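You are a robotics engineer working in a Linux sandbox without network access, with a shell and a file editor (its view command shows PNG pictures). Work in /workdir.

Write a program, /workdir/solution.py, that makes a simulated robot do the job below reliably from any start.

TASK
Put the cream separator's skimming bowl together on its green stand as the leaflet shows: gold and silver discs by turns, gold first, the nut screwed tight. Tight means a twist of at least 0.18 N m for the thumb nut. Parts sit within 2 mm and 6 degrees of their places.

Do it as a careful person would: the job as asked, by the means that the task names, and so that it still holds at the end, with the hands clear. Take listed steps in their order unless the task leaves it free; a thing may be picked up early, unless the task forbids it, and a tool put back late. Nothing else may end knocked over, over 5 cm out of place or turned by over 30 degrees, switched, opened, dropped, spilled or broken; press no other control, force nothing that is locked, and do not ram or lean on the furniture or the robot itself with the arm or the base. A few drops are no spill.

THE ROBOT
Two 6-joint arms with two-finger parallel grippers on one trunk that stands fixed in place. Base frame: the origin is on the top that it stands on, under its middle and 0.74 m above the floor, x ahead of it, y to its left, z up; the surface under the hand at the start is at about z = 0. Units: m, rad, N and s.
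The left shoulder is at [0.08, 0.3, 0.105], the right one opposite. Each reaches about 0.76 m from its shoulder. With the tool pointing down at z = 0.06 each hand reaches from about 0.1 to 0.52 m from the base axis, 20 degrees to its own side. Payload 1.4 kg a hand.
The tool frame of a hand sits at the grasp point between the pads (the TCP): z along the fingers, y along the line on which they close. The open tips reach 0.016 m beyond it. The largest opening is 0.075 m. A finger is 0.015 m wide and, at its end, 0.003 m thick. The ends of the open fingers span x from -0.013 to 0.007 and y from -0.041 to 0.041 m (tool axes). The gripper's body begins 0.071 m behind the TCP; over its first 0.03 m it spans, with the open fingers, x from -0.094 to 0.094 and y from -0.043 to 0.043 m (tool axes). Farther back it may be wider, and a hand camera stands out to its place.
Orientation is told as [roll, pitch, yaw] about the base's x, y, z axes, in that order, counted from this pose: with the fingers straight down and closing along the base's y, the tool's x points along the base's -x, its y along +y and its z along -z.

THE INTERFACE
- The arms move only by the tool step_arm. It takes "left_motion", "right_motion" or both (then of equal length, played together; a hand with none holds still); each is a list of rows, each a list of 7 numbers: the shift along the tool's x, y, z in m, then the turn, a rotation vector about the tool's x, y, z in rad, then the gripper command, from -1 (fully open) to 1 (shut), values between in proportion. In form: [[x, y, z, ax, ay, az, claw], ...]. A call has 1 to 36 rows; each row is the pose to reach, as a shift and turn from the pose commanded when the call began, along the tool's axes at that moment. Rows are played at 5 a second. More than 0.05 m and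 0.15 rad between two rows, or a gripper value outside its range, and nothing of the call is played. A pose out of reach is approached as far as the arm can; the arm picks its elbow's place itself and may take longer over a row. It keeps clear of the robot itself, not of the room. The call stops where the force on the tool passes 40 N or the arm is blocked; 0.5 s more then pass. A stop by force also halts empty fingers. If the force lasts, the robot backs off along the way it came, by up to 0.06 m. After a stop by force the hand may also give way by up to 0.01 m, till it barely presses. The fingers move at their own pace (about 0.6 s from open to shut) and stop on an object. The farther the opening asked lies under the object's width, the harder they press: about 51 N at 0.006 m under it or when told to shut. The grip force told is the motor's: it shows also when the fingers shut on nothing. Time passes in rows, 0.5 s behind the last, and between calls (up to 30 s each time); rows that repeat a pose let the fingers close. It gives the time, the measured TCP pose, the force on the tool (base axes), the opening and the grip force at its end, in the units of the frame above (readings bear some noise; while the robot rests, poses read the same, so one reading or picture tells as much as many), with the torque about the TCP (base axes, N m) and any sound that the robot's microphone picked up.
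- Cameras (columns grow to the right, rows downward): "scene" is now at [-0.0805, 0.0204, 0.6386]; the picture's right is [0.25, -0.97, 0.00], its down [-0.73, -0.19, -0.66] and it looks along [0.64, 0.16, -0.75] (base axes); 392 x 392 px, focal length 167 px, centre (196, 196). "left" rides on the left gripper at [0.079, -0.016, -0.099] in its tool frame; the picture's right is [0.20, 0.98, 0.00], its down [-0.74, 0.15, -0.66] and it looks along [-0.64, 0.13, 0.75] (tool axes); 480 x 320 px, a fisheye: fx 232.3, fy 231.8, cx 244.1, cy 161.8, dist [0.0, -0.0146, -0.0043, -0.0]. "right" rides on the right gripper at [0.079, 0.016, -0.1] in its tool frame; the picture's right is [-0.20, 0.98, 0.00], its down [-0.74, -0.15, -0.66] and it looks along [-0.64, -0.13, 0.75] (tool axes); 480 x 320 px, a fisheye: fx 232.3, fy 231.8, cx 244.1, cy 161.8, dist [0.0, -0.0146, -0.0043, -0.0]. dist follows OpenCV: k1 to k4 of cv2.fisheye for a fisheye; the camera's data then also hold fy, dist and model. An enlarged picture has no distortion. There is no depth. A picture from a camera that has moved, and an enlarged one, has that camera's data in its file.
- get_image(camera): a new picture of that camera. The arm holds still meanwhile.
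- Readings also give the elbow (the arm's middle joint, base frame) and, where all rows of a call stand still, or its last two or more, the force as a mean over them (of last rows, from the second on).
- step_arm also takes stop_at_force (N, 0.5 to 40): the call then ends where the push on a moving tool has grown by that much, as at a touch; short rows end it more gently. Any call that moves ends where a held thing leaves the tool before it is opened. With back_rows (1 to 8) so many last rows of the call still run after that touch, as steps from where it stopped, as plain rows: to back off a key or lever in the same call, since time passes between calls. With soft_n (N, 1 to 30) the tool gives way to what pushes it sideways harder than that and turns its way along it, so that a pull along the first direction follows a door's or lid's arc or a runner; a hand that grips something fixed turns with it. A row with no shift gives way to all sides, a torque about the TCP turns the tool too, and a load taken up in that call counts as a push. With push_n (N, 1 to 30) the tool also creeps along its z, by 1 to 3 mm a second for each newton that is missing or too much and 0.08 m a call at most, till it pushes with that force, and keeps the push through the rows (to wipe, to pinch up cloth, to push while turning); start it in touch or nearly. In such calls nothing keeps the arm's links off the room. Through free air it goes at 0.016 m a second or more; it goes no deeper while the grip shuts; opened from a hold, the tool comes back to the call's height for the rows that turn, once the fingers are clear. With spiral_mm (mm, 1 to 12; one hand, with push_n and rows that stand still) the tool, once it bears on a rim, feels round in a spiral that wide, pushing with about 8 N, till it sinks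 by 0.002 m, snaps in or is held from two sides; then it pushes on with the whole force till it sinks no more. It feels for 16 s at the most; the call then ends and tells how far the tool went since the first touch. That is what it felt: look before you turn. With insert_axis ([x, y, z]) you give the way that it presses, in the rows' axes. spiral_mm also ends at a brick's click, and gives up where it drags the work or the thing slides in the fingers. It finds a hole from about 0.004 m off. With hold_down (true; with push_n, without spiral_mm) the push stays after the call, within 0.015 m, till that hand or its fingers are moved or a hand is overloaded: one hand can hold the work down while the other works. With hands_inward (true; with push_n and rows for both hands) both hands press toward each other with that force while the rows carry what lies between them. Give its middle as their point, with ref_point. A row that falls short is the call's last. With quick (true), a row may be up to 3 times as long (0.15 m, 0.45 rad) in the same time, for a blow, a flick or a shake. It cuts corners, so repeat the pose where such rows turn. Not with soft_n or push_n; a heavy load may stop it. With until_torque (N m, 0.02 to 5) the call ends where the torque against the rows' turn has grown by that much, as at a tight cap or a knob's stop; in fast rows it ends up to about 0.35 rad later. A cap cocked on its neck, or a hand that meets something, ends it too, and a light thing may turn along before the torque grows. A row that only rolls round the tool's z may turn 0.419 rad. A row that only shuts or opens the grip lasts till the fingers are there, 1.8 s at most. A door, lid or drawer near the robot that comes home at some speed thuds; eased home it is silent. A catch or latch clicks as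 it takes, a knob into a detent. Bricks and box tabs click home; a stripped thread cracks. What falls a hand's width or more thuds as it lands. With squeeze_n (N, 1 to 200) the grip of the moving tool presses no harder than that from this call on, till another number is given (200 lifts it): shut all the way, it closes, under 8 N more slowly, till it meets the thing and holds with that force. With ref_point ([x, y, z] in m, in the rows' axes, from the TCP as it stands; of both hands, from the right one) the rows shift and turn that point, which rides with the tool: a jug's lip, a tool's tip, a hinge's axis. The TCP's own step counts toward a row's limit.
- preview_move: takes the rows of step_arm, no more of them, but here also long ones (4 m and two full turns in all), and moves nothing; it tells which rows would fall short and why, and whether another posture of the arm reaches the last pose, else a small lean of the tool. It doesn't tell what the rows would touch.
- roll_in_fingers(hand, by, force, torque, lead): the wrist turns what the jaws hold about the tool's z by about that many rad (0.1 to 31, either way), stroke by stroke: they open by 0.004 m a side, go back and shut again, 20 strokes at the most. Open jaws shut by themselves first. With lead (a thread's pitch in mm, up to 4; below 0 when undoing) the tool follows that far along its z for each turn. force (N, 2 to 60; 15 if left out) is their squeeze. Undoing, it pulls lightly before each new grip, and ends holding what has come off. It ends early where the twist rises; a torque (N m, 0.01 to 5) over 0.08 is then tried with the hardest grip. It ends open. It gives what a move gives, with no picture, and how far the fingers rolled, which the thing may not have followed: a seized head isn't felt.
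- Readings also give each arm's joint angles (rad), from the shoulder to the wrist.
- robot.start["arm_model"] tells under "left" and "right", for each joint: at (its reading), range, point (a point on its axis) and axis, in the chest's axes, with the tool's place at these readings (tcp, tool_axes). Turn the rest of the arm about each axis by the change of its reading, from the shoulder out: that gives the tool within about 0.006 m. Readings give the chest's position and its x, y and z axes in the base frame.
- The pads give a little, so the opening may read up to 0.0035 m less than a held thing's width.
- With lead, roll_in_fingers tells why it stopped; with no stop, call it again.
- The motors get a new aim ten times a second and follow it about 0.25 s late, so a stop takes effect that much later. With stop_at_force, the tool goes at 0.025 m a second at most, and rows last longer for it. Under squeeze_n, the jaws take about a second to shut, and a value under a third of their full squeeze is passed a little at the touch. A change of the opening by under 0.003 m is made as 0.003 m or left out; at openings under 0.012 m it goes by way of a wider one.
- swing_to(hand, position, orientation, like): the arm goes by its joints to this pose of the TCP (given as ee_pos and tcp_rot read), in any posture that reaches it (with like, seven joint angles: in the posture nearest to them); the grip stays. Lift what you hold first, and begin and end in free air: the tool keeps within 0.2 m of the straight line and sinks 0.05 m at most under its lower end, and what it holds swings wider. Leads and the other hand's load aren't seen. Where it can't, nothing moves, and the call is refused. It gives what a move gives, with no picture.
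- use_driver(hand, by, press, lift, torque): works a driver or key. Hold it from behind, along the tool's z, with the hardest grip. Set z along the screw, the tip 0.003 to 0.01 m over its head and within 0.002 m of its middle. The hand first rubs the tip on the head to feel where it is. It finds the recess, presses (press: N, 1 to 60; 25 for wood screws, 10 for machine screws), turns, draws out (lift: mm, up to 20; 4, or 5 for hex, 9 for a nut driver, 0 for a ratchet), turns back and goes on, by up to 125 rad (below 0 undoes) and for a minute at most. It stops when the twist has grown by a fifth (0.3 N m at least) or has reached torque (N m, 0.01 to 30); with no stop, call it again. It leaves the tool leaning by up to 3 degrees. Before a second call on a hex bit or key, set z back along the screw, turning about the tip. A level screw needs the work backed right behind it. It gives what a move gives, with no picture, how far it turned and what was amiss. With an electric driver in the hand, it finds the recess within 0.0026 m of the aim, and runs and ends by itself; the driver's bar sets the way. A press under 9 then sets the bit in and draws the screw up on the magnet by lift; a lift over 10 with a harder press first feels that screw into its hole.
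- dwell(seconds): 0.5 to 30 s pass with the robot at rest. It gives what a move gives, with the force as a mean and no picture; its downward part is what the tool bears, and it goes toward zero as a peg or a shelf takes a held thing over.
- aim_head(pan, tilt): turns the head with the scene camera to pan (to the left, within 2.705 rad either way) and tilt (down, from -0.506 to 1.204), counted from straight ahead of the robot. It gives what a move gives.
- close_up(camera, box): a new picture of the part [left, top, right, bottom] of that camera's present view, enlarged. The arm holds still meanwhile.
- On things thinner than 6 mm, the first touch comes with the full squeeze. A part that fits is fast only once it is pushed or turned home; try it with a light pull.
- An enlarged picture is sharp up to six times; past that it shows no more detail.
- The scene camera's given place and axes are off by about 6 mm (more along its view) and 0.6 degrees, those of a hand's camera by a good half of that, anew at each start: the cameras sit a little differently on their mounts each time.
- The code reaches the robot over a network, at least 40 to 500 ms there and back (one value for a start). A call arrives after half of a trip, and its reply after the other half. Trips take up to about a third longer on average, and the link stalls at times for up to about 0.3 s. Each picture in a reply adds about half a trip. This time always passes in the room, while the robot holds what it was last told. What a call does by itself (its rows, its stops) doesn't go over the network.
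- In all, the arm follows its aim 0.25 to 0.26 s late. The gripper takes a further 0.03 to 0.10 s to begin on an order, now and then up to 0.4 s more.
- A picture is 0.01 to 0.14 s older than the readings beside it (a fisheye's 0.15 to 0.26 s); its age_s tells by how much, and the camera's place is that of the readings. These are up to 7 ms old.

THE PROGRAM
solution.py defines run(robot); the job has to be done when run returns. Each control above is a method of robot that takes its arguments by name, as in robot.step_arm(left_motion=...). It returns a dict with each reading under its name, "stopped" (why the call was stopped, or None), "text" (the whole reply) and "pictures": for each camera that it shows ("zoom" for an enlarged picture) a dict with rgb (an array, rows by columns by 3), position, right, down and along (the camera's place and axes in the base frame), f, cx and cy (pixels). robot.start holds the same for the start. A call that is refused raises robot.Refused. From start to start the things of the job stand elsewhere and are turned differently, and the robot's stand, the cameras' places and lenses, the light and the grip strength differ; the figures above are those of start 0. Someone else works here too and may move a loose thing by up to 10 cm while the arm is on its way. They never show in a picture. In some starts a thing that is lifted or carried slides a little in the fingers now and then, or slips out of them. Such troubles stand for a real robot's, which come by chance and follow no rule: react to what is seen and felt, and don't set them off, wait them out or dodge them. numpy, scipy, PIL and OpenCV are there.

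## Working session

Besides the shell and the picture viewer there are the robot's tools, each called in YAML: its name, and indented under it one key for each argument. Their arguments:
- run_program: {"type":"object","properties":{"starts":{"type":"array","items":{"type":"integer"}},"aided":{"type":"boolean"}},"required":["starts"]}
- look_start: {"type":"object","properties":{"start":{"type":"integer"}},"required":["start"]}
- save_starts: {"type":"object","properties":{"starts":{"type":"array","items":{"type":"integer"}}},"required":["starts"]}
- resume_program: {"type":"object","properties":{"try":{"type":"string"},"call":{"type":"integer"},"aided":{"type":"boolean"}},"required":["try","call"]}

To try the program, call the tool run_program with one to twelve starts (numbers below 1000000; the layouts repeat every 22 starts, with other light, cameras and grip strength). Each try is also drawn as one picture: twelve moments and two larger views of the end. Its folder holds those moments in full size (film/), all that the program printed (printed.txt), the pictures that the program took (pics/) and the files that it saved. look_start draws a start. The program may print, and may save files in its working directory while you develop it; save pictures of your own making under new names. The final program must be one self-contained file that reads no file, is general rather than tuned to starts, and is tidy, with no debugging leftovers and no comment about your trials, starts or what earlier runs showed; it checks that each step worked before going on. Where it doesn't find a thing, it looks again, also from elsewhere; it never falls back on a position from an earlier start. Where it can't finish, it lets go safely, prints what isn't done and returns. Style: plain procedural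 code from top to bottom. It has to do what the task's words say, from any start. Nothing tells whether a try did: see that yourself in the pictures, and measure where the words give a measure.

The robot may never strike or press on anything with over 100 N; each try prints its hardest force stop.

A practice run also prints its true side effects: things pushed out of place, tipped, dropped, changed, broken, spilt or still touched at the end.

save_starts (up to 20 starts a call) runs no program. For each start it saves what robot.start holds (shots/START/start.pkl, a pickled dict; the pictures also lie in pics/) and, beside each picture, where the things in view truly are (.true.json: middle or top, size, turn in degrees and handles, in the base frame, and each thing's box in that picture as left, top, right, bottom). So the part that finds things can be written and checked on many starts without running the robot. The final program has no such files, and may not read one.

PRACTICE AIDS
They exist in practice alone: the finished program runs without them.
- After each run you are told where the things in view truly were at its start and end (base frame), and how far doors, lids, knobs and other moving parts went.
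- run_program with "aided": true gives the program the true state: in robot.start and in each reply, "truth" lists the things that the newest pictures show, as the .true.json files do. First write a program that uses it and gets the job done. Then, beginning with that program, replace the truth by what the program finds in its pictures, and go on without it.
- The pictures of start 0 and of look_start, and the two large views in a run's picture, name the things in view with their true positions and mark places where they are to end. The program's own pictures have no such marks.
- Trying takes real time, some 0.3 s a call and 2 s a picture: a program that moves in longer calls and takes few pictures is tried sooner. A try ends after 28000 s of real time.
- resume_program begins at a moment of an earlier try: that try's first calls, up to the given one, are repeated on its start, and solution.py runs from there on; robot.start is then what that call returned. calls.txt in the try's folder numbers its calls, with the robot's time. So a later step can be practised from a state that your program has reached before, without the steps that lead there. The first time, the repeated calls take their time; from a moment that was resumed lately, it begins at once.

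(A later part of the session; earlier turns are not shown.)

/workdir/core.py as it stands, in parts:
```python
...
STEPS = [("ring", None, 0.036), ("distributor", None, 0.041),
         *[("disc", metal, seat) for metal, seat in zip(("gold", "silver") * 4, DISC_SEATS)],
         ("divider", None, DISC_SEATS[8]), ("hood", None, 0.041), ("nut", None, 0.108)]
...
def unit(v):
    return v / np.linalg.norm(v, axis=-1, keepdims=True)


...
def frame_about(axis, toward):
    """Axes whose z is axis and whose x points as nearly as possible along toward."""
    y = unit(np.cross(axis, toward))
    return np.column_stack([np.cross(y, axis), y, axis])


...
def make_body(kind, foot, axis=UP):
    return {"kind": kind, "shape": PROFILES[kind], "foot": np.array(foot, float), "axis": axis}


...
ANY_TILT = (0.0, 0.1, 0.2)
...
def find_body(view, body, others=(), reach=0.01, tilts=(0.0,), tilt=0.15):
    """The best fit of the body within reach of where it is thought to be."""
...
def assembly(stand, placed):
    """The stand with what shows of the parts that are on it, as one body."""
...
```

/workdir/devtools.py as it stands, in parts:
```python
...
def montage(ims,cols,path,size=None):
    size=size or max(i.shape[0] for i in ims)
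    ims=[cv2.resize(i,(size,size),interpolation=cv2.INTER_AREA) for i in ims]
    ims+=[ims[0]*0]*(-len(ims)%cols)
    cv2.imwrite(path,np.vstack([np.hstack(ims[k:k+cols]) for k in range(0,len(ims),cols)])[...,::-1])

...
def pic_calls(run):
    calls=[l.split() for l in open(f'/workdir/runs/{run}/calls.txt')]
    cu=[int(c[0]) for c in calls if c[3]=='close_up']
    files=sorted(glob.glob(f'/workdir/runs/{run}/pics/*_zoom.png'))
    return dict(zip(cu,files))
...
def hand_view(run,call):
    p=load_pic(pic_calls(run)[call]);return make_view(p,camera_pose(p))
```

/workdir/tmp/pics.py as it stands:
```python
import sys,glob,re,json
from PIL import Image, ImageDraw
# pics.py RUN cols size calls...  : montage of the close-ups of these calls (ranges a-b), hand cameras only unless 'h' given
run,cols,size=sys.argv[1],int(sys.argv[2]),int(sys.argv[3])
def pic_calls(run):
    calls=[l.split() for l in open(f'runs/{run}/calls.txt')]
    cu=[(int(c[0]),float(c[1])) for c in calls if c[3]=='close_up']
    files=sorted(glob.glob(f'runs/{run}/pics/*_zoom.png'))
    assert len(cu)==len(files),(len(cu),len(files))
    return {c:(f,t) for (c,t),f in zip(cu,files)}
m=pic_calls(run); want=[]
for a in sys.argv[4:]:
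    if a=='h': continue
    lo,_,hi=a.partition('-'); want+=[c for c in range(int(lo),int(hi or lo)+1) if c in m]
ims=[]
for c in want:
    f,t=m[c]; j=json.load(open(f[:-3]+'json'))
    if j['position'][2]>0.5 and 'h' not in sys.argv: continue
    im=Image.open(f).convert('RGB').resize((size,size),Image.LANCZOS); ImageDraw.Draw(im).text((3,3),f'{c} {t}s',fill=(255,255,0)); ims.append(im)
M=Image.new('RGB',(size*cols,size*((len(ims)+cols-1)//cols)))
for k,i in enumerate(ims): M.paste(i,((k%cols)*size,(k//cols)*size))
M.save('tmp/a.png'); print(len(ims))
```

```bash
cd /workdir; awk '$2>390' runs/037_start56/calls.txt | awk '{printf "%s:%s:%s  ", $1,$2,substr($4,1,5)}' | fold -w 200; echo; python tmp/pics.py 037_start56 7 220 225-391
```

```text
211:391.1:step_  212:394.5:step_  213:394.6:close  214:396.5:step_  215:396.5:close  216:399.1:step_  217:399.2:close  218:401.3:step_  219:401.4:close  220:403.3:step_  221:403.4:close  222:405.3:ste
p_  223:405.4:close  224:407.9:step_  225:408.9:step_  226:410.2:step_  227:410.3:close  228:415.5:step_  229:415.5:close  230:418.6:step_  231:418.6:close  232:420.1:step_  233:422.1:step_  234:423.5
:step_  235:427.5:step_  236:427.6:close  237:429.5:step_  238:429.6:close  239:431.3:step_  240:431.4:close  241:433.4:step_  242:436.6:step_  243:438.8:step_  244:439.8:step_  245:441.1:step_  246:4
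44.4:step_  247:444.4:close  248:452.2:step_  249:453.3:aim_h  250:453.4:close  251:453.5:close  252:453.6:close  253:453.7:close  254:453.8:close  255:453.9:close  256:485.4:step_  257:485.5:close  2
58:488.9:step_  259:489.0:close  260:490.7:step_  261:490.8:close  262:492.1:step_  263:493.7:step_  264:495.1:step_  265:498.1:step_  266:498.2:close  267:500.1:step_  268:500.2:close  269:502.0:step
_  270:502.1:close  271:504.4:step_  272:505.9:step_  273:508.6:step_  274:508.7:close  275:516.5:step_  276:517.6:aim_h  277:517.7:close  278:517.8:close  279:517.9:close  280:518.0:close  281:518.1:
close  282:518.3:close  283:548.6:step_  284:548.7:close  285:554.5:step_  286:554.6:close  287:563.4:step_  288:563.4:close  289:568.5:step_  290:568.5:close  291:573.6:step_  292:577.5:step_  293:57
7.5:close  294:584.1:step_  295:584.1:close  296:592.2:step_  297:597.0:step_  298:597.1:close  299:599.0:step_  300:600.4:step_  301:605.0:step_  302:606.1:aim_h  303:606.2:close  304:606.3:close  30
5:606.4:close  306:606.5:close  307:606.6:close  308:606.7:close  309:629.4:step_  310:629.5:close  311:635.5:step_  312:640.7:step_  313:640.8:close  314:643.1:step_  315:644.5:step_  316:649.7:step_
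  317:650.8:aim_h  318:650.8:close  319:650.9:close  320:651.0:close  321:651.1:close  322:651.2:close  323:651.4:close  324:674.2:step_  325:674.3:close  326:678.8:step_  327:678.9:close  328:685.3:s
tep_  329:685.3:close  330:690.1:step_  331:690.1:close  332:695.5:step_  333:699.4:step_  334:699.5:close  335:704.0:step_  336:704.0:close  337:709.5:step_  338:709.6:close  339:713.7:step_  340:713
.8:close  341:718.4:step_  342:719.4:aim_h  343:719.7:close  344:719.8:close  345:719.9:close  346:720.0:close  347:720.1:close  348:720.2:close  349:740.5:step_  350:740.5:close  351:745.2:step_  352
:745.2:close  353:750.1:step_  354:750.2:close  355:756.0:step_  356:756.1:close  357:760.8:step_  358:764.7:step_  359:764.7:close  360:769.3:step_  361:769.4:close  362:775.4:step_  363:775.4:close 
 364:779.5:step_  365:779.6:close  366:784.9:step_  367:785.9:aim_h  368:786.0:close  369:786.1:close  370:786.2:close  371:786.3:close  372:786.4:close  373:786.5:close  374:808.4:step_  375:808.4:cl
ose  376:813.1:step_  377:813.1:close  378:818.3:step_  379:818.4:close  380:823.7:step_  381:823.8:close  382:829.3:step_  383:833.1:step_  384:833.2:close  385:839.2:step_  386:839.2:close  387:844.
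1:step_  388:844.1:close  389:848.0:step_  390:848.0:close  391:853.6:step_  
47
```

View /workdir/tmp/a.png

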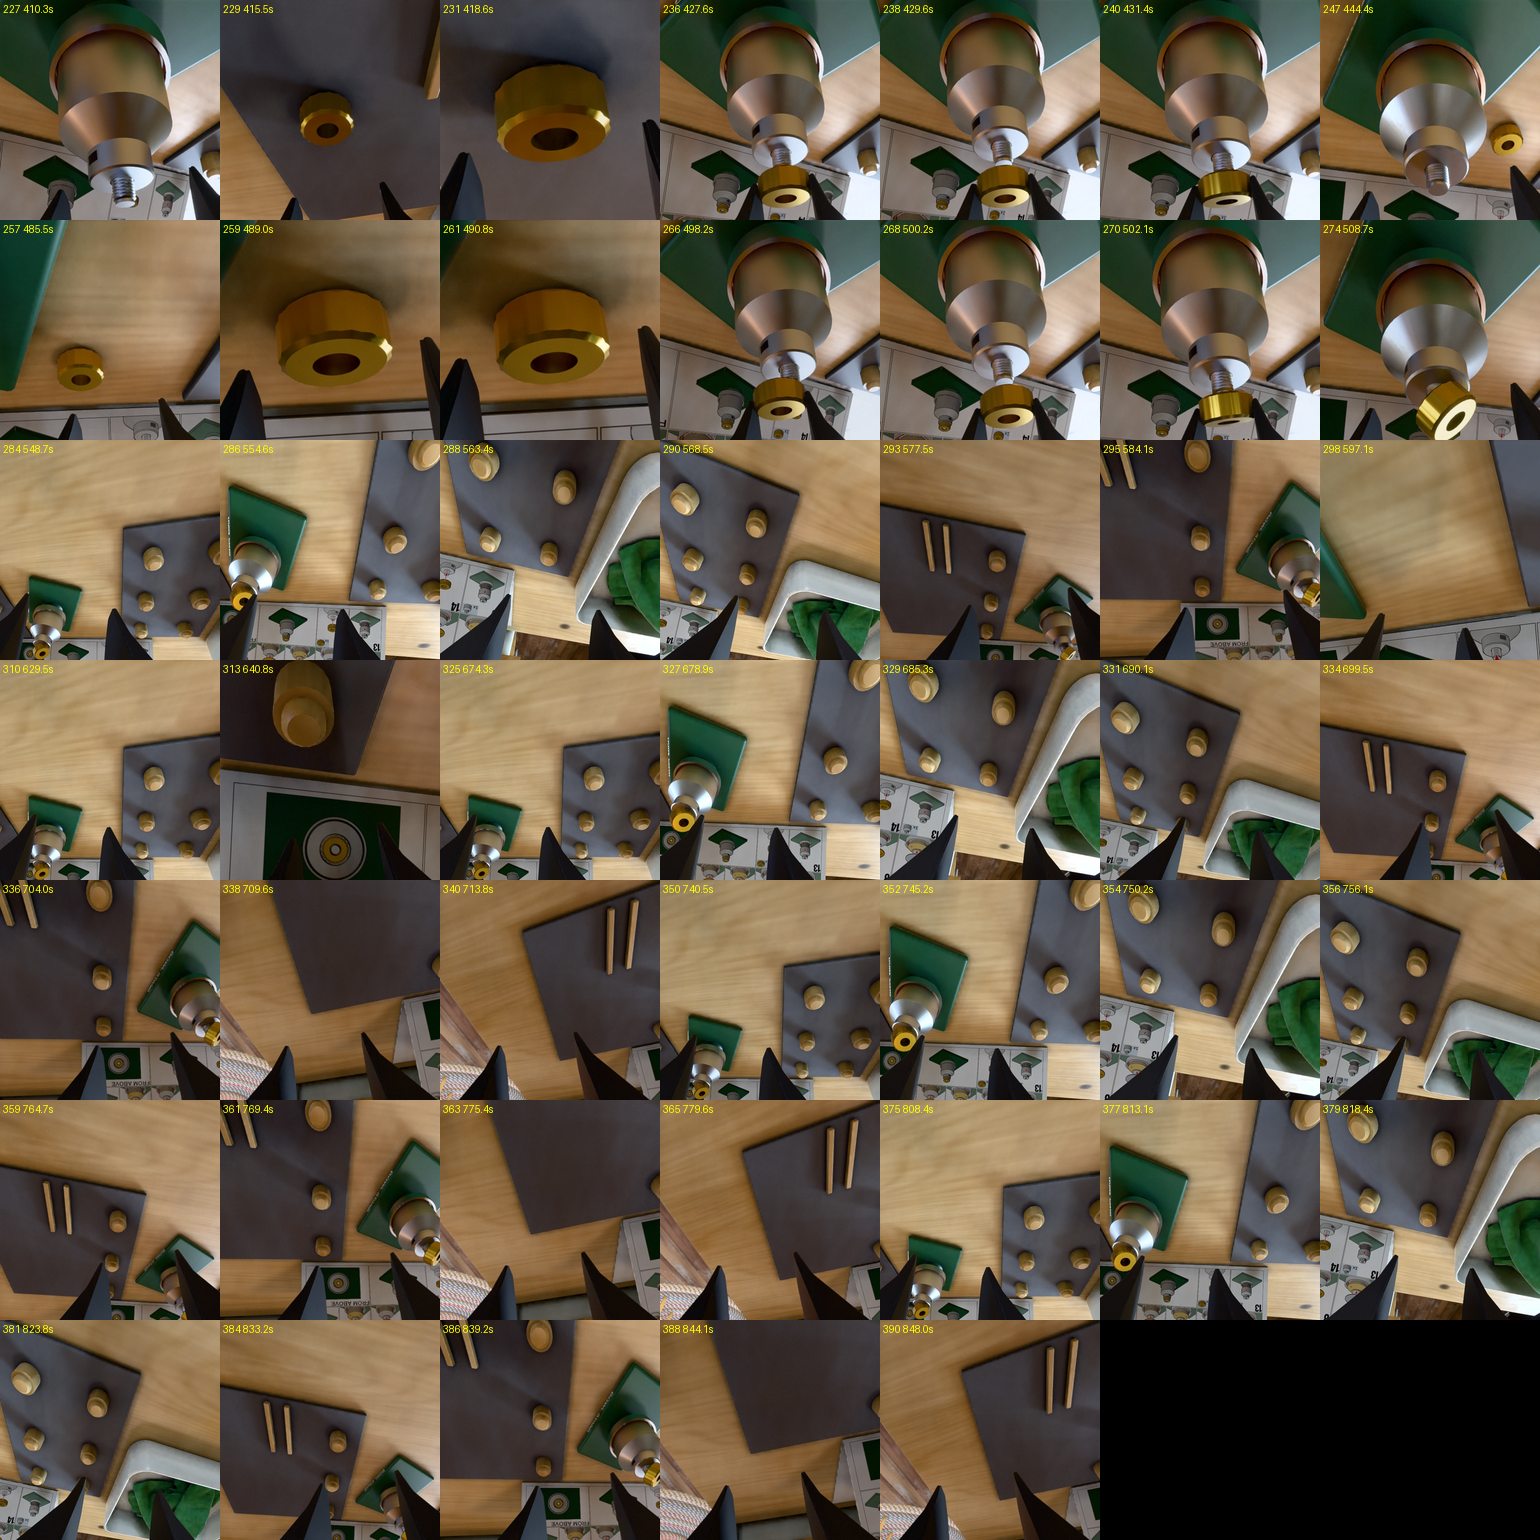

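```bash
cd /workdir; ls tmp/*.py; cat tmp/sol_dev.py | tail -60; cat build.py
```

```text
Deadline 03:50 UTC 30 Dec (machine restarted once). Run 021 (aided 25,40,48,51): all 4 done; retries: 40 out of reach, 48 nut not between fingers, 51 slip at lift
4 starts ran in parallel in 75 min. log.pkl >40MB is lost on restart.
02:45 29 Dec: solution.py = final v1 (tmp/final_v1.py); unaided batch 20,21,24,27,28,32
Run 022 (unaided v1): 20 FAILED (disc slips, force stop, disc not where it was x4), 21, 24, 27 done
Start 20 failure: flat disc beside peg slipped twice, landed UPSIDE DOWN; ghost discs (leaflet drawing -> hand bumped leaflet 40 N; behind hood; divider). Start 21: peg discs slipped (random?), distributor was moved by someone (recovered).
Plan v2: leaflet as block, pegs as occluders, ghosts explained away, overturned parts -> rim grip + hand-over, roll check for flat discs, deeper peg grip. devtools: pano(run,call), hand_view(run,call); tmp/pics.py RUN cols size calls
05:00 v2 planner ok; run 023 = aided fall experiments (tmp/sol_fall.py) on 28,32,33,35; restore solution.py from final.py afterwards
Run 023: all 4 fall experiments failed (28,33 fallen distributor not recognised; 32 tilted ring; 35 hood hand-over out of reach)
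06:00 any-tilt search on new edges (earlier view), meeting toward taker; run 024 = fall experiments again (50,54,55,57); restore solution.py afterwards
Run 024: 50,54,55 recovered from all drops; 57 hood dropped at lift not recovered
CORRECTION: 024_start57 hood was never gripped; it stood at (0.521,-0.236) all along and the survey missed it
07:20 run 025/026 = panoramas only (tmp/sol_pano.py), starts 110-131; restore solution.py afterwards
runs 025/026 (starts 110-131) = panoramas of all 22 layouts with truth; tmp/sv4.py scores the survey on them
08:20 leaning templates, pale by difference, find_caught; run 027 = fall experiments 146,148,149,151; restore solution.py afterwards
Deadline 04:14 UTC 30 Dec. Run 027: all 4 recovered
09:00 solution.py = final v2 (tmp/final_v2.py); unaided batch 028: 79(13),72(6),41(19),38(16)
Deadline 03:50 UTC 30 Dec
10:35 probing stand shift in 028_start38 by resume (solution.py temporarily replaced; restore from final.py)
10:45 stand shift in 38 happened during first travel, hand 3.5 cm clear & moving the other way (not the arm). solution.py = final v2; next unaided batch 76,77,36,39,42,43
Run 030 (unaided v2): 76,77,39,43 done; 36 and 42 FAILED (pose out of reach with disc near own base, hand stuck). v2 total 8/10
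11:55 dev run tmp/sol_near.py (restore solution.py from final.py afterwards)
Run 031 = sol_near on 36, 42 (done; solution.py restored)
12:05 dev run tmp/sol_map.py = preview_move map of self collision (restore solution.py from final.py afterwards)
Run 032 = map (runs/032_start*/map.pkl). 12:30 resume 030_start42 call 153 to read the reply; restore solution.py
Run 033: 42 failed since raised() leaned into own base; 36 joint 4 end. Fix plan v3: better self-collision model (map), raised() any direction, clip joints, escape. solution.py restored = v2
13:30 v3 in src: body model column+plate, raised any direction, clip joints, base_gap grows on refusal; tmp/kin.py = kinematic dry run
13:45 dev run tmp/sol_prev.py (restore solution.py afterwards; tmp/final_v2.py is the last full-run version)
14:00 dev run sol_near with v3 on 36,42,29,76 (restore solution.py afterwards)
tmp/cases.py
tmp/e1.py
tmp/e2.py
tmp/e3.py
tmp/e4.py
tmp/e5.py
tmp/ed.py
tmp/final_v1.py
tmp/final_v2.py
tmp/final_v3.py
tmp/ho.py
tmp/ho2.py
tmp/kin.py
tmp/kin2.py
tmp/lint.py
tmp/m1.py
tmp/m2.py
tmp/m3.py
tmp/m4.py
tmp/m5.py
tmp/m6.py
tmp/pics.py
tmp/pl.py
tmp/pl2.py
tmp/q.py
tmp/r1.py
tmp/r2.py
tmp/r3.py
tmp/r4.py
tmp/r5.py
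tmp/rm.py
tmp/sol013.py
tmp/sol014.py
tmp/sol_dev.py
tmp/sol_fall.py
tmp/sol_map.py
tmp/sol_near.py
tmp/sol_pano.py
tmp/sol_prev.py
tmp/sv1.py
tmp/sv2.py
tmp/sv3.py
tmp/sv4.py
tmp/t1.py
tmp/t2.py
tmp/t3.py
tmp/t4.py
tmp/t5.py
tmp/t6.py
tmp/t7.py
tmp/t8.py
tmp/t9.py
tmp/x.py
import sys; sys.path.insert(0,'/workdir')
from devtools import *
import traceback
def run(robot):
    spy=Spy(robot)
    try: core.run(spy)
    except Exception: spy.say(traceback.format_exc())
    spy.save()
import glob,sys
src=''.join(open(f).read() for f in sorted(glob.glob('/workdir/src/[a-z]_*.py')))
open('/workdir/core.py','w').write(src)
open('/workdir/final.py','w').write(''.join(l for l in src.splitlines(True) if not l.rstrip().endswith('#dev')))
```

```bash
cd /workdir && python tmp/pics.py 037_start56 3 500 238 240 268 270 274
```

```text
5
```

View /workdir/tmp/a.png

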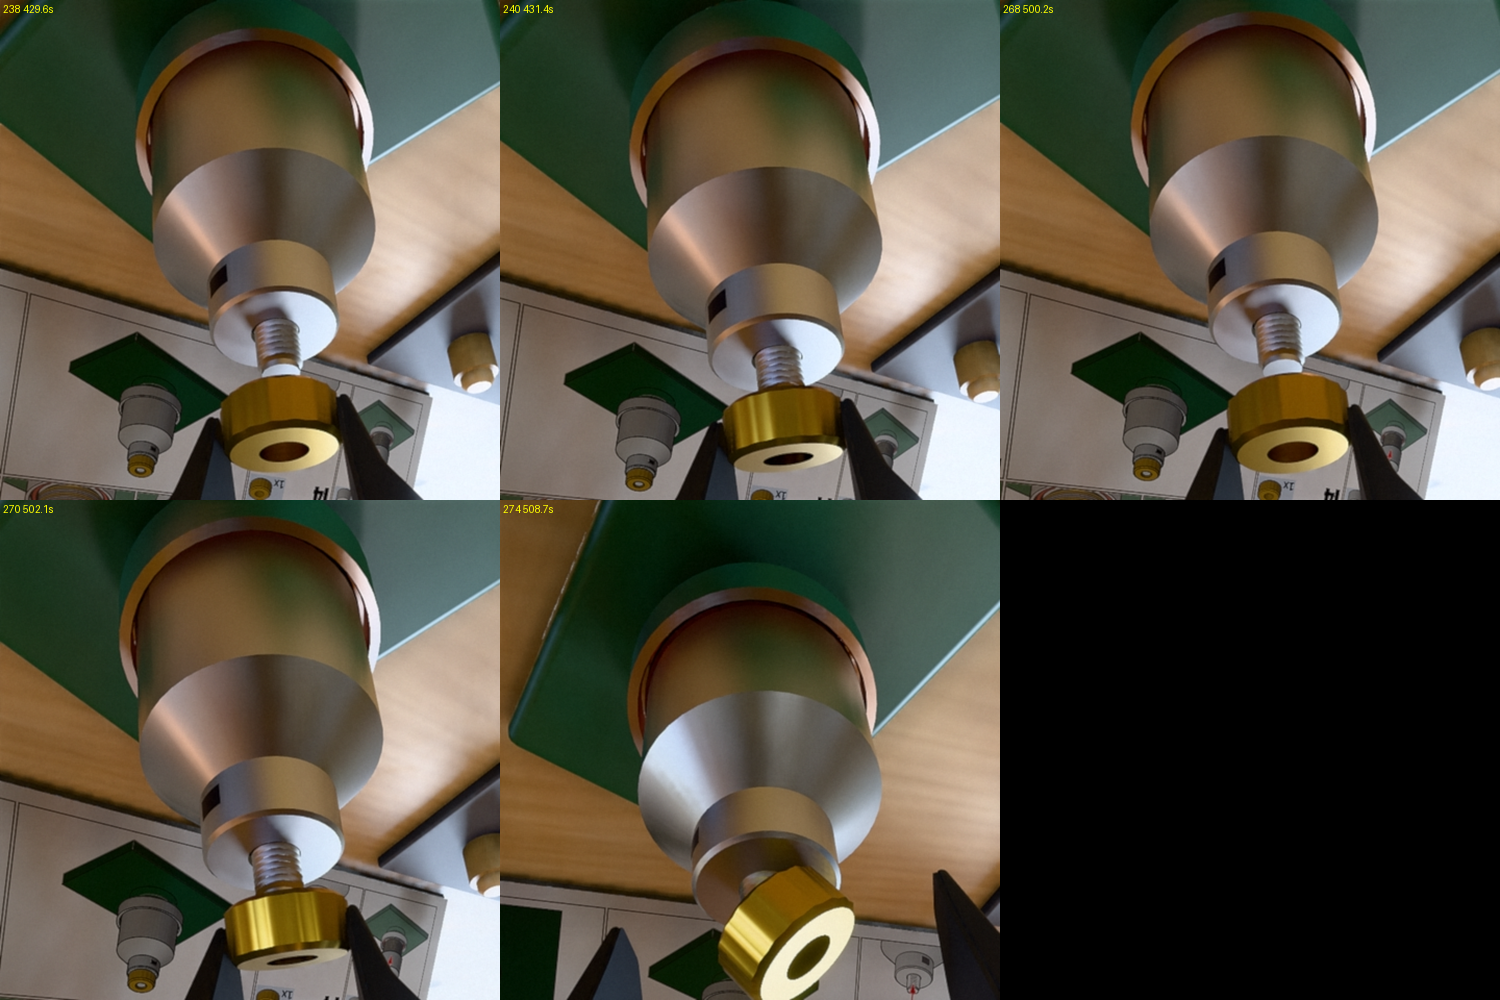

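```bash
cd /workdir; cat devtools.py; ls -d runs/0{22,28,30,36,37}_*
```

```text
import json,glob,pickle,time
import numpy as np, cv2
import core
from core import *
KIND={'plain disc':'disc','studded disc':'disc','dividing disc':'divider','distributor':'distributor','bowl hood':'hood','thumb nut':'nut','rubber ring':'ring','bowl stand':'stand'}
def truth_of(s):
    T={}
    for f in glob.glob(f'/workdir/shots/{s}/pics/*.true.json'):
        j=json.load(open(f));j=j['things'] if isinstance(j,dict) else j
        for o in j: T[(o['name'],tuple(o['centre']))]=o
    return list(T.values())
PEGS={'disc board':[(x,y) for x in(-.09,0,.09) for y in(-.045,.045)],'hood board':[(x,.086) for x in(-.09,0,.09)]}
def scene_from_truth(T):
    S=dict(parts=[],pegs=[],blocks=[],walls=[])
    for o in T:
        if o['name'] in PEGS:
            a=np.radians(o['yaw']+90);R=turn_about(2,a);c=np.array([*o['centre'][:2],BOARD_TOP])
            S['blocks'].append(dict(middle=c[:2],yaw=a,size=np.array([o['size'][1],o['size'][0],BOARD_TOP])))
            S['pegs']+=[make_body('peg',c+R@[*p,0]) for p in PEGS[o['name']]]
            if o['name']=='hood board':
                for y in(-.016,.008): S['blocks'].append(dict(middle=(c+R@[-.09,y,0])[:2],yaw=a,size=np.array([.085,.006,.017])))
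    boards=[b for b in S['blocks'] if b['size'][0]>.2]
    for o in T:
        if o['name']=='bowl stand':
            S['stand']=make_body('stand',[*o['centre'][:2],0]);S['blocks'].append(dict(middle=np.array(o['centre'][:2]),yaw=np.radians(o['yaw']),size=np.array([.15,.11,.01])))
        elif o['name'] in KIND:
            k=KIND[o['name']];H=max(p[1] for p in PROFILES[k])*1e-3;c=np.array(o['centre']);ax=UP
            if o['tilt']>2:
                best=None
                for b in boards:
                    R=turn_about(2,b['yaw'])[:2,:2];l=(c[:2]-b['middle'])@R;e=np.abs(l)-b['size'][:2]/2
                    d=np.sign(l)*(np.maximum(e,0) if (e>0).all() else (e==e.max()))
                    if best is None or abs(e.max())<best[0]: best=abs(e.max()),unit(R@d)
                t=np.radians(o['tilt']);ax=np.array([*(best[1]*np.sin(t)),np.cos(t)])
            b=make_body(k,c-ax*H/2,ax);b['colour']={'plain disc':'silver','studded disc':'gold'}.get(o['name']);b['name']=o['name']
            low=b['foot'][2]-PROFILES[k][1][0]*1e-3*np.sin(tilt_of(b));lv=np.array([0,.008,.017 if k=='ring' else .018])
            b['foot'][2]+=lv[np.abs(lv-low).argmin()]-low
            S['parts'].append(b)
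    return S
def draw(view,bodies,scale=2):
    im=cv2.resize(view["rgb"],None,fx=scale,fy=scale,interpolation=cv2.INTER_CUBIC)
    for b in bodies:
        for u in edges_in_view(view,b,[o for o in bodies if o is not b],2.5)[1]:
            cv2.circle(im,tuple(int(round(x)) for x in ((u+.5)*scale-.5)*16),16,(0,255,255),-1,cv2.LINE_AA,4)
    cv2.putText(im,' '.join('%.2f'%b.get('score',0) for b in bodies),(5,30),0,1.1,(255,0,255),3)
    return im
def montage(ims,cols,path,size=None):
    size=size or max(i.shape[0] for i in ims)
    ims=[cv2.resize(i,(size,size),interpolation=cv2.INTER_AREA) for i in ims]
    ims+=[ims[0]*0]*(-len(ims)%cols)
    cv2.imwrite(path,np.vstack([np.hstack(ims[k:k+cols]) for k in range(0,len(ims),cols)])[...,::-1])

class Spy:
    """logs every call"""
    def __init__(s,robot):
        s.r=robot;s.start=robot.start;s.Refused=robot.Refused;s.calls=[];s.views=[];s.n=0;s.last=robot.start;s.truth=robot.start.get('truth');s.pic=None
        s.f=open('log.txt','w');core.trace=s.trace;core.snap=s.snap;core.keep=s.keep;s.t0=time.process_time()
    def __getattr__(s,name):
        def call(**k):
            r=getattr(s.r,name)(**k);s.n+=1
            s.calls.append((name,k,{a:b for a,b in r.items() if a!='pictures'}))
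            if 'clock' in r and name!='close_up': s.last=r
            if r.get('truth'): s.truth=r['truth']
            if r.get('stopped'): s.say('STOPPED',r['stopped'])
            if 'out of reach' in r['text'] and name!='preview_move': s.say('REACH',[l for l in r['text'].splitlines() if 'out of reach' in l])
            extra=[l for l in r['text'].splitlines() if not l.startswith(('clock','left','right','chest','head','pictures','truth','zoom')) and l.strip()]
            if extra and name!='close_up': s.say('TEXT',' | '.join(extra)[:300])
            return r
        return call
    def say(s,*a): print(f"[{s.n} {s.last.get('clock')}]",*a,file=s.f,flush=True)
    def trace(s,tag,arm=None,view=None,bodies=(),guess=None,**k):
        o=[tag]
        if tag in('PART','TROUBLE'): s.save(False)
        if arm:
            h=arm['hand'];o+=[h[0].upper()]
            if view is None:
                o+=['w%.1f g%.0f'%(arm['width']*1e3,arm['force']),'F',s.last.get(h+'_contact_force'),'lag',np.round((arm['aim']-pose_at(h,arm['joints']))[:3,3]*1e3,1)]
        for b in bodies if tag!='parts' or len(bodies)!=14 else ():o+=[b['kind'],'%.2f'%b.get('score',0)]
        if guess is not None: o+=['d',np.round((bodies[-1]['foot']-guess['foot'])*1e3,1),'ax',np.round(np.degrees(bodies[-1]['axis'][:2]),1)]
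        for a,b in k.items(): o+=[a,np.round(b,1) if not isinstance(b,str) else b]
        if view is not None:
            o.insert(0,f'v{len(s.views)}')
            s.views.append(dict(tag=tag,n=s.n,view={a:view[a] for a in('rgb','f','centre','eye','axes')},bodies=[{a:c for a,c in b.items() if a not in('source','info')} for b in bodies],guess=guess,truth=s.truth,arm=arm and {a:arm[a] for a in('hand','joints','offsets','mount','aim','width')}))
        s.say(*o)
    def snap(s,robot,arm,bodies,tag):
        if getattr(s,'snaps',True): s.trace(tag,arm,look(robot,arm,bodies),bodies)
    def nut(s):
        t={o['name']:o for o in s.truth or []};n=t.get('thumb nut',{});return str((n.get('foot_top_z'),n.get('yaw'),s.last.get('left_wrist_torque',[0]*3)[2],s.last.get('right_wrist_torque',[0]*3)[2]))
    def keep(s,state):
        pickle.dump(state,open(f'state{s.n}.pkl','wb'));s.say('STATE')
    def save(s,end=True):
        if not end: return
        s.say('cpu',round(time.process_time()-s.t0,1))
        pickle.dump(dict(calls=s.calls,views=s.views),open('log.pkl','wb'))
def review(e):
    v=e['view'];w=make_view(dict(rgb=v['rgb'],f=v['f'],cx=v['centre'][0]+.5,cy=v['centre'][1]+.5),make_pose(v['eye'],v['axes']));return w
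def which_layout(robot):
    p=[o['centre'][:2] for o in robot.start['truth'] if o['name']=='bowl stand'][0]
    return min(range(20),key=lambda s:np.linalg.norm(np.array([o['centre'][:2] for o in truth_of(s) if o['name']=='bowl stand'][0])-p))

def pic_calls(run):
    calls=[l.split() for l in open(f'/workdir/runs/{run}/calls.txt')]
    cu=[int(c[0]) for c in calls if c[3]=='close_up']
    files=sorted(glob.glob(f'/workdir/runs/{run}/pics/*_zoom.png'))
    return dict(zip(cu,files))
def load_pic(f):
    j=json.load(open(f[:-3]+'json'));j={k:np.array(v) if isinstance(v,list) else v for k,v in j.items()};j['rgb']=cv2.imread(f)[...,::-1].copy();return j
class Replay:
    """serves the close-ups of an earlier try from a call on"""
    def __init__(s,run,call):
        s.m=pic_calls(run);s.todo=[c for c in s.m if c>=call]
        s.start=dict(pictures={c:load_pic(f'/workdir/runs/{run}/pics/000_{c}.png') for c in('scene','left','right')})
    def aim_head(s,**k): pass
    def close_up(s,**k): return dict(pictures=dict(zoom=load_pic(s.m[s.todo.pop(0)])))
def pano(run,call): return head_view(Replay(run,call),TABLE_MIDDLE)
def hand_view(run,call):
    p=load_pic(pic_calls(run)[call]);return make_view(p,camera_pose(p))
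runs/022_start20
runs/022_start21
runs/022_start24
runs/022_start27
runs/028_start38
runs/028_start41
runs/028_start72
runs/028_start79
runs/030_start36
runs/030_start39
runs/030_start42
runs/030_start43
runs/030_start76
runs/030_start77
runs/036_start23
runs/036_start29
runs/036_start37
runs/036_start47
runs/036_start58
runs/036_start64
runs/037_start26
runs/037_start31
runs/037_start49
runs/037_start52
runs/037_start56
runs/037_start94
```

```bash
cd /workdir && cat > tmp/n1.py <<'E'
import sys; sys.path.insert(0,'/workdir')
from devtools import *
import re,pickle
ST={'022_start21':None}
runs=[r.split('/')[-1] for r in sorted(glob.glob('runs/0[23][02678]_start*')) if r[5:8] in('022','028','030','036','037')]
placed=[(k,s) for k,_,s in STEPS[:-1]]
out=[]
for run in runs:
    calls=[l.split() for l in open(f'runs/{run}/calls.txt')]
    t=[float(c[1]) for c in calls]; k=[c[3] for c in calls]
    first=None
    for i in range(150,len(calls)-7):
        if k[i]=='close_up' and all(k[i+j]=='step_arm' and 2.2<t[i+j]-t[i+j-1]<5 for j in range(1,7)): first=i+1;break
    if run=='037_start56': todo=[240,270]
    elif first is None: print(run,'none');continue
    else: todo=[first]
    m=pic_calls(run)
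    for c in todo:
        cs=[x for x in m if x<=c][-4:]
        views=[hand_view(run,x) for x in cs]
        out.append((run,cs,[{a:v[a] for a in('rgb','f','centre','eye','axes')} for v in views]))
        print(run,cs)
pickle.dump(out,open('tmp/nutviews.pkl','wb'))
ims=[v['rgb'] for o in out for v in o[2][-2:]]
montage(ims,10,'tmp/a.png',160)
E
python tmp/n1.py
```

```text
022_start20 none
022_start21 [314, 316, 318, 320]
022_start24 [234, 236, 238, 246]
022_start27 [222, 227, 229, 231]
028_start38 [259, 264, 266, 268]
028_start41 [241, 246, 248, 250]
028_start72 [241, 243, 245, 247]
028_start79 [229, 234, 236, 238]
030_start36 none
030_start39 [229, 234, 236, 238]
030_start42 none
030_start43 [227, 232, 234, 236]
030_start76 [216, 218, 220, 222]
030_start77 [234, 236, 238, 246]
036_start23 [265, 270, 272, 274]
036_start29 [223, 225, 227, 229]
036_start37 [238, 240, 242, 244]
036_start47 [259, 261, 263, 271]
036_start58 [280, 282, 284, 292]
036_start64 [213, 218, 220, 228]
037_start26 [209, 211, 216, 218]
037_start31 [226, 228, 232, 237]
037_start49 [224, 226, 228, 230]
037_start52 [243, 248, 250, 252]
037_start56 [231, 236, 238, 240]
037_start56 [261, 266, 268, 270]
037_start94 [258, 266, 277, 280]
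```

View /workdir/tmp/a.png

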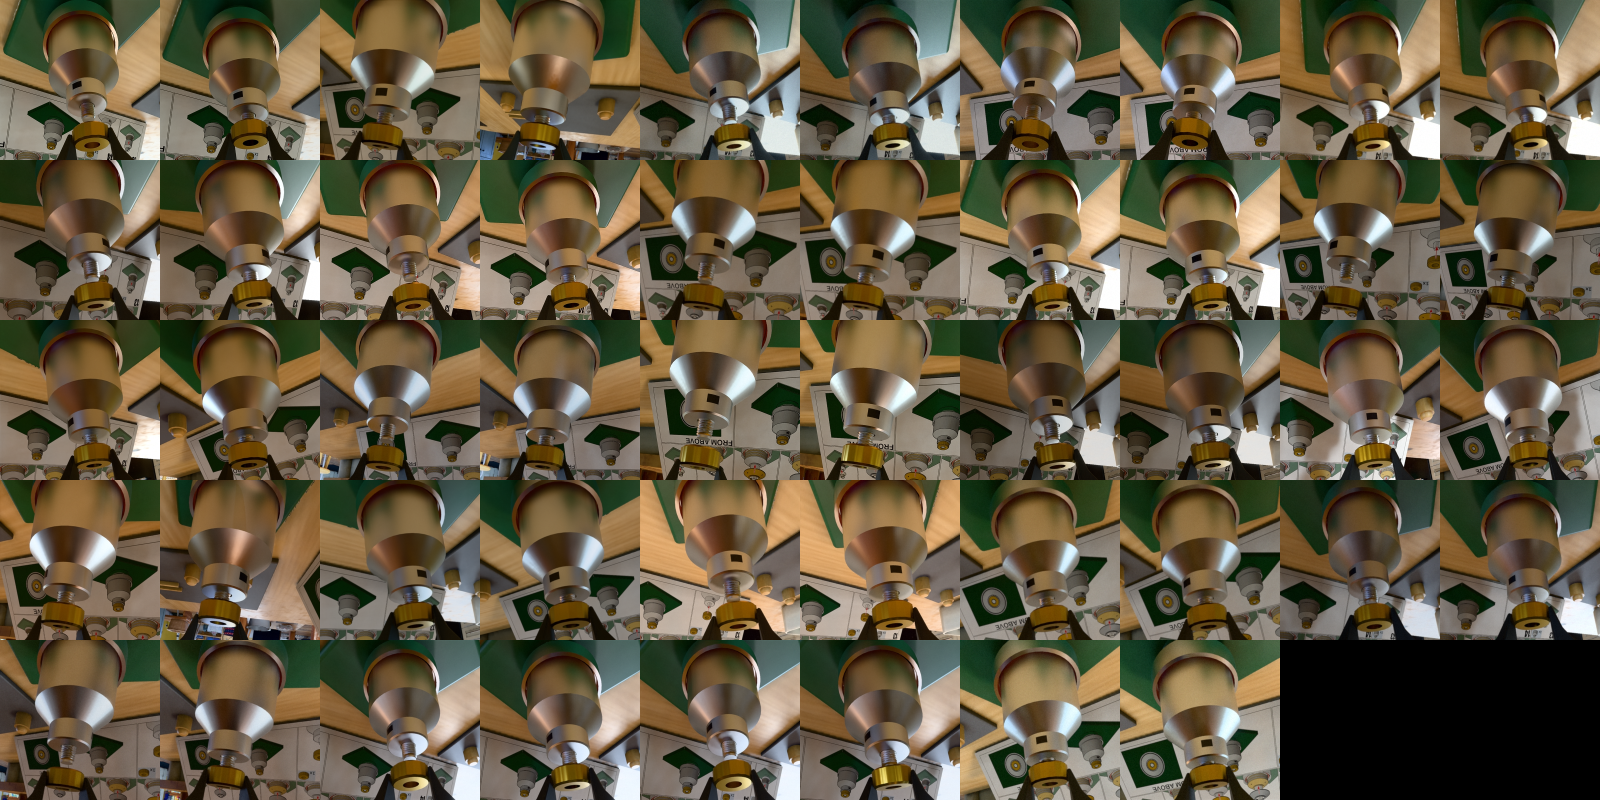

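```bash
cd /workdir && cat > tmp/n2.py <<'E'
import sys; sys.path.insert(0,'/workdir')
from devtools import *
import pickle
runs=[r.split('/')[-1] for r in sorted(glob.glob('runs/0[23][02678]_start*')) if r[5:8] in('022','028','030','036','037')]
placed=[(k,s) for k,_,s in STEPS[:-1]]
out=[]
for run in runs:
    calls=[l.split() for l in open(f'runs/{run}/calls.txt')]
    t=[float(c[1]) for c in calls]; k=[c[3] for c in calls]
    todo=[i+1 for i in range(150,len(calls)-7) if k[i]=='close_up'==k[i-2] and k[i-1]=='step_arm' and t[i]-t[i-2]<2.7 and all(k[i+j]=='step_arm' and 2.2<t[i+j]-t[i+j-1]<5 for j in range(1,3))]
    if run=='037_start56': todo=[240,270]
    for c in todo:
        views=[hand_view(run,x) for x in (c-2,c)]
        res=[]
        for v,z in zip(views,(0.128,0.118)):
            # the nut is about where the picture's lower middle is
            ray=unit(v['axes']@np.r_[(np.array([250,420])-v['centre'])/v['f'],1])
            top=v['eye']+ray*0.128
            guess=assembly(make_body('stand',[*top[:2],top[2]-z-0.007]),placed)
            st=find_body(v,guess,(),0.03,tilt=0.05)
            nut=find_body(v,make_body('nut',st['foot']+st['axis']*z,st['axis']),[st],0.008,ANY_TILT)
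            st=find_body(v,st,[nut],0.004,tilt=0.05)
            res.append((st,nut))
        out.append((run,c,[{a:v[a] for a in('rgb','f','centre','eye','axes')} for v in views],res))
        o=[]
        for v,(st,nut) in zip(views,res):
            F=frame_about(st['axis'],st['foot']-v['eye']);d=(nut['foot']-st['foot'])@F*1e3;a=np.degrees(nut['axis']@F)
            o.append('%.2f %.2f far %5.1f side %5.1f z %6.1f tilt %5.1f %5.1f'%(st['score'],nut['score'],*d,*a[:2]))
        print(run,c,' | '.join(o),flush=True)
pickle.dump(out,open('tmp/nutviews.pkl','wb'))
E
python tmp/n2.py
```

```text
022_start27 231 0.78 0.71 far   0.3 side   0.0 z  127.7 tilt  -0.4   0.2 | 0.74 0.71 far  -1.1 side  -0.3 z  118.6 tilt  -1.1   0.1
028_start38 268 0.75 0.78 far  -1.3 side   0.2 z  125.8 tilt   0.1   0.0 | 0.76 0.77 far  -2.4 side  -0.5 z  119.2 tilt  -0.6  -0.2
028_start41 250 0.71 0.66 far  -1.3 side  -0.9 z  125.1 tilt   0.9   0.9 | 0.71 0.65 far  -1.6 side   0.5 z  118.8 tilt  -0.3   0.1
028_start72 227 0.52 0.00 far  -2.9 side  -7.1 z  118.7 tilt  -0.0   0.0 | 0.45 0.49 far  13.1 side   4.3 z  113.9 tilt  15.4   0.1
030_start39 238 0.74 0.69 far  -0.6 side   0.6 z  126.1 tilt   0.2   0.4 | 0.75 0.72 far  -1.8 side  -0.1 z  118.5 tilt  -0.1  -0.2
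030_start43 236 0.78 0.79 far   0.9 side  -0.3 z  122.8 tilt   0.7   0.9 | 0.71 0.76 far  -2.0 side   0.2 z  118.7 tilt  -0.8   0.5
030_start76 222 0.70 0.73 far  -0.7 side   0.1 z  128.4 tilt  -0.2   0.3 | 0.70 0.70 far  -0.6 side   1.0 z  118.5 tilt  -0.1   0.0
036_start23 274 0.65 0.80 far  -0.8 side   0.8 z  128.8 tilt  -1.0  -0.0 | 0.77 0.80 far  -2.2 side  -0.4 z  118.9 tilt   0.6  -0.7
036_start29 229 0.66 0.78 far   0.3 side   0.2 z  128.6 tilt  -0.7   0.5 | 0.79 0.73 far  -2.1 side  -0.3 z  118.6 tilt   0.8  -0.1
036_start37 244 0.68 0.78 far  -1.0 side   0.2 z  127.7 tilt   0.3  -0.1 | 0.74 0.78 far  -1.4 side  -0.6 z  118.8 tilt   0.0  -0.5
037_start26 218 0.74 0.76 far   0.4 side   0.8 z  126.7 tilt   0.3  -0.2 | 0.74 0.78 far  -1.6 side  -0.5 z  118.8 tilt  -0.2  -0.2
037_start49 230 0.72 0.72 far  -0.3 side   0.8 z  126.7 tilt   0.6   0.7 | 0.74 0.70 far  -0.6 side   0.1 z  118.5 tilt  -0.3   0.4
037_start52 252 0.77 0.69 far  -0.7 side   0.7 z  127.9 tilt   0.3   0.4 | 0.81 0.71 far  -1.3 side   0.1 z  118.3 tilt   0.2  -0.1
037_start56 240 0.78 0.77 far  -0.4 side  -1.1 z  129.1 tilt  -0.1   0.5 | 0.78 0.74 far   1.4 side  -0.2 z  120.4 tilt   8.4   1.2
037_start56 270 0.78 0.76 far  -1.1 side   0.4 z  130.3 tilt   0.1   0.4 | 0.77 0.73 far   1.9 side   1.0 z  120.1 tilt  13.4   1.5
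```

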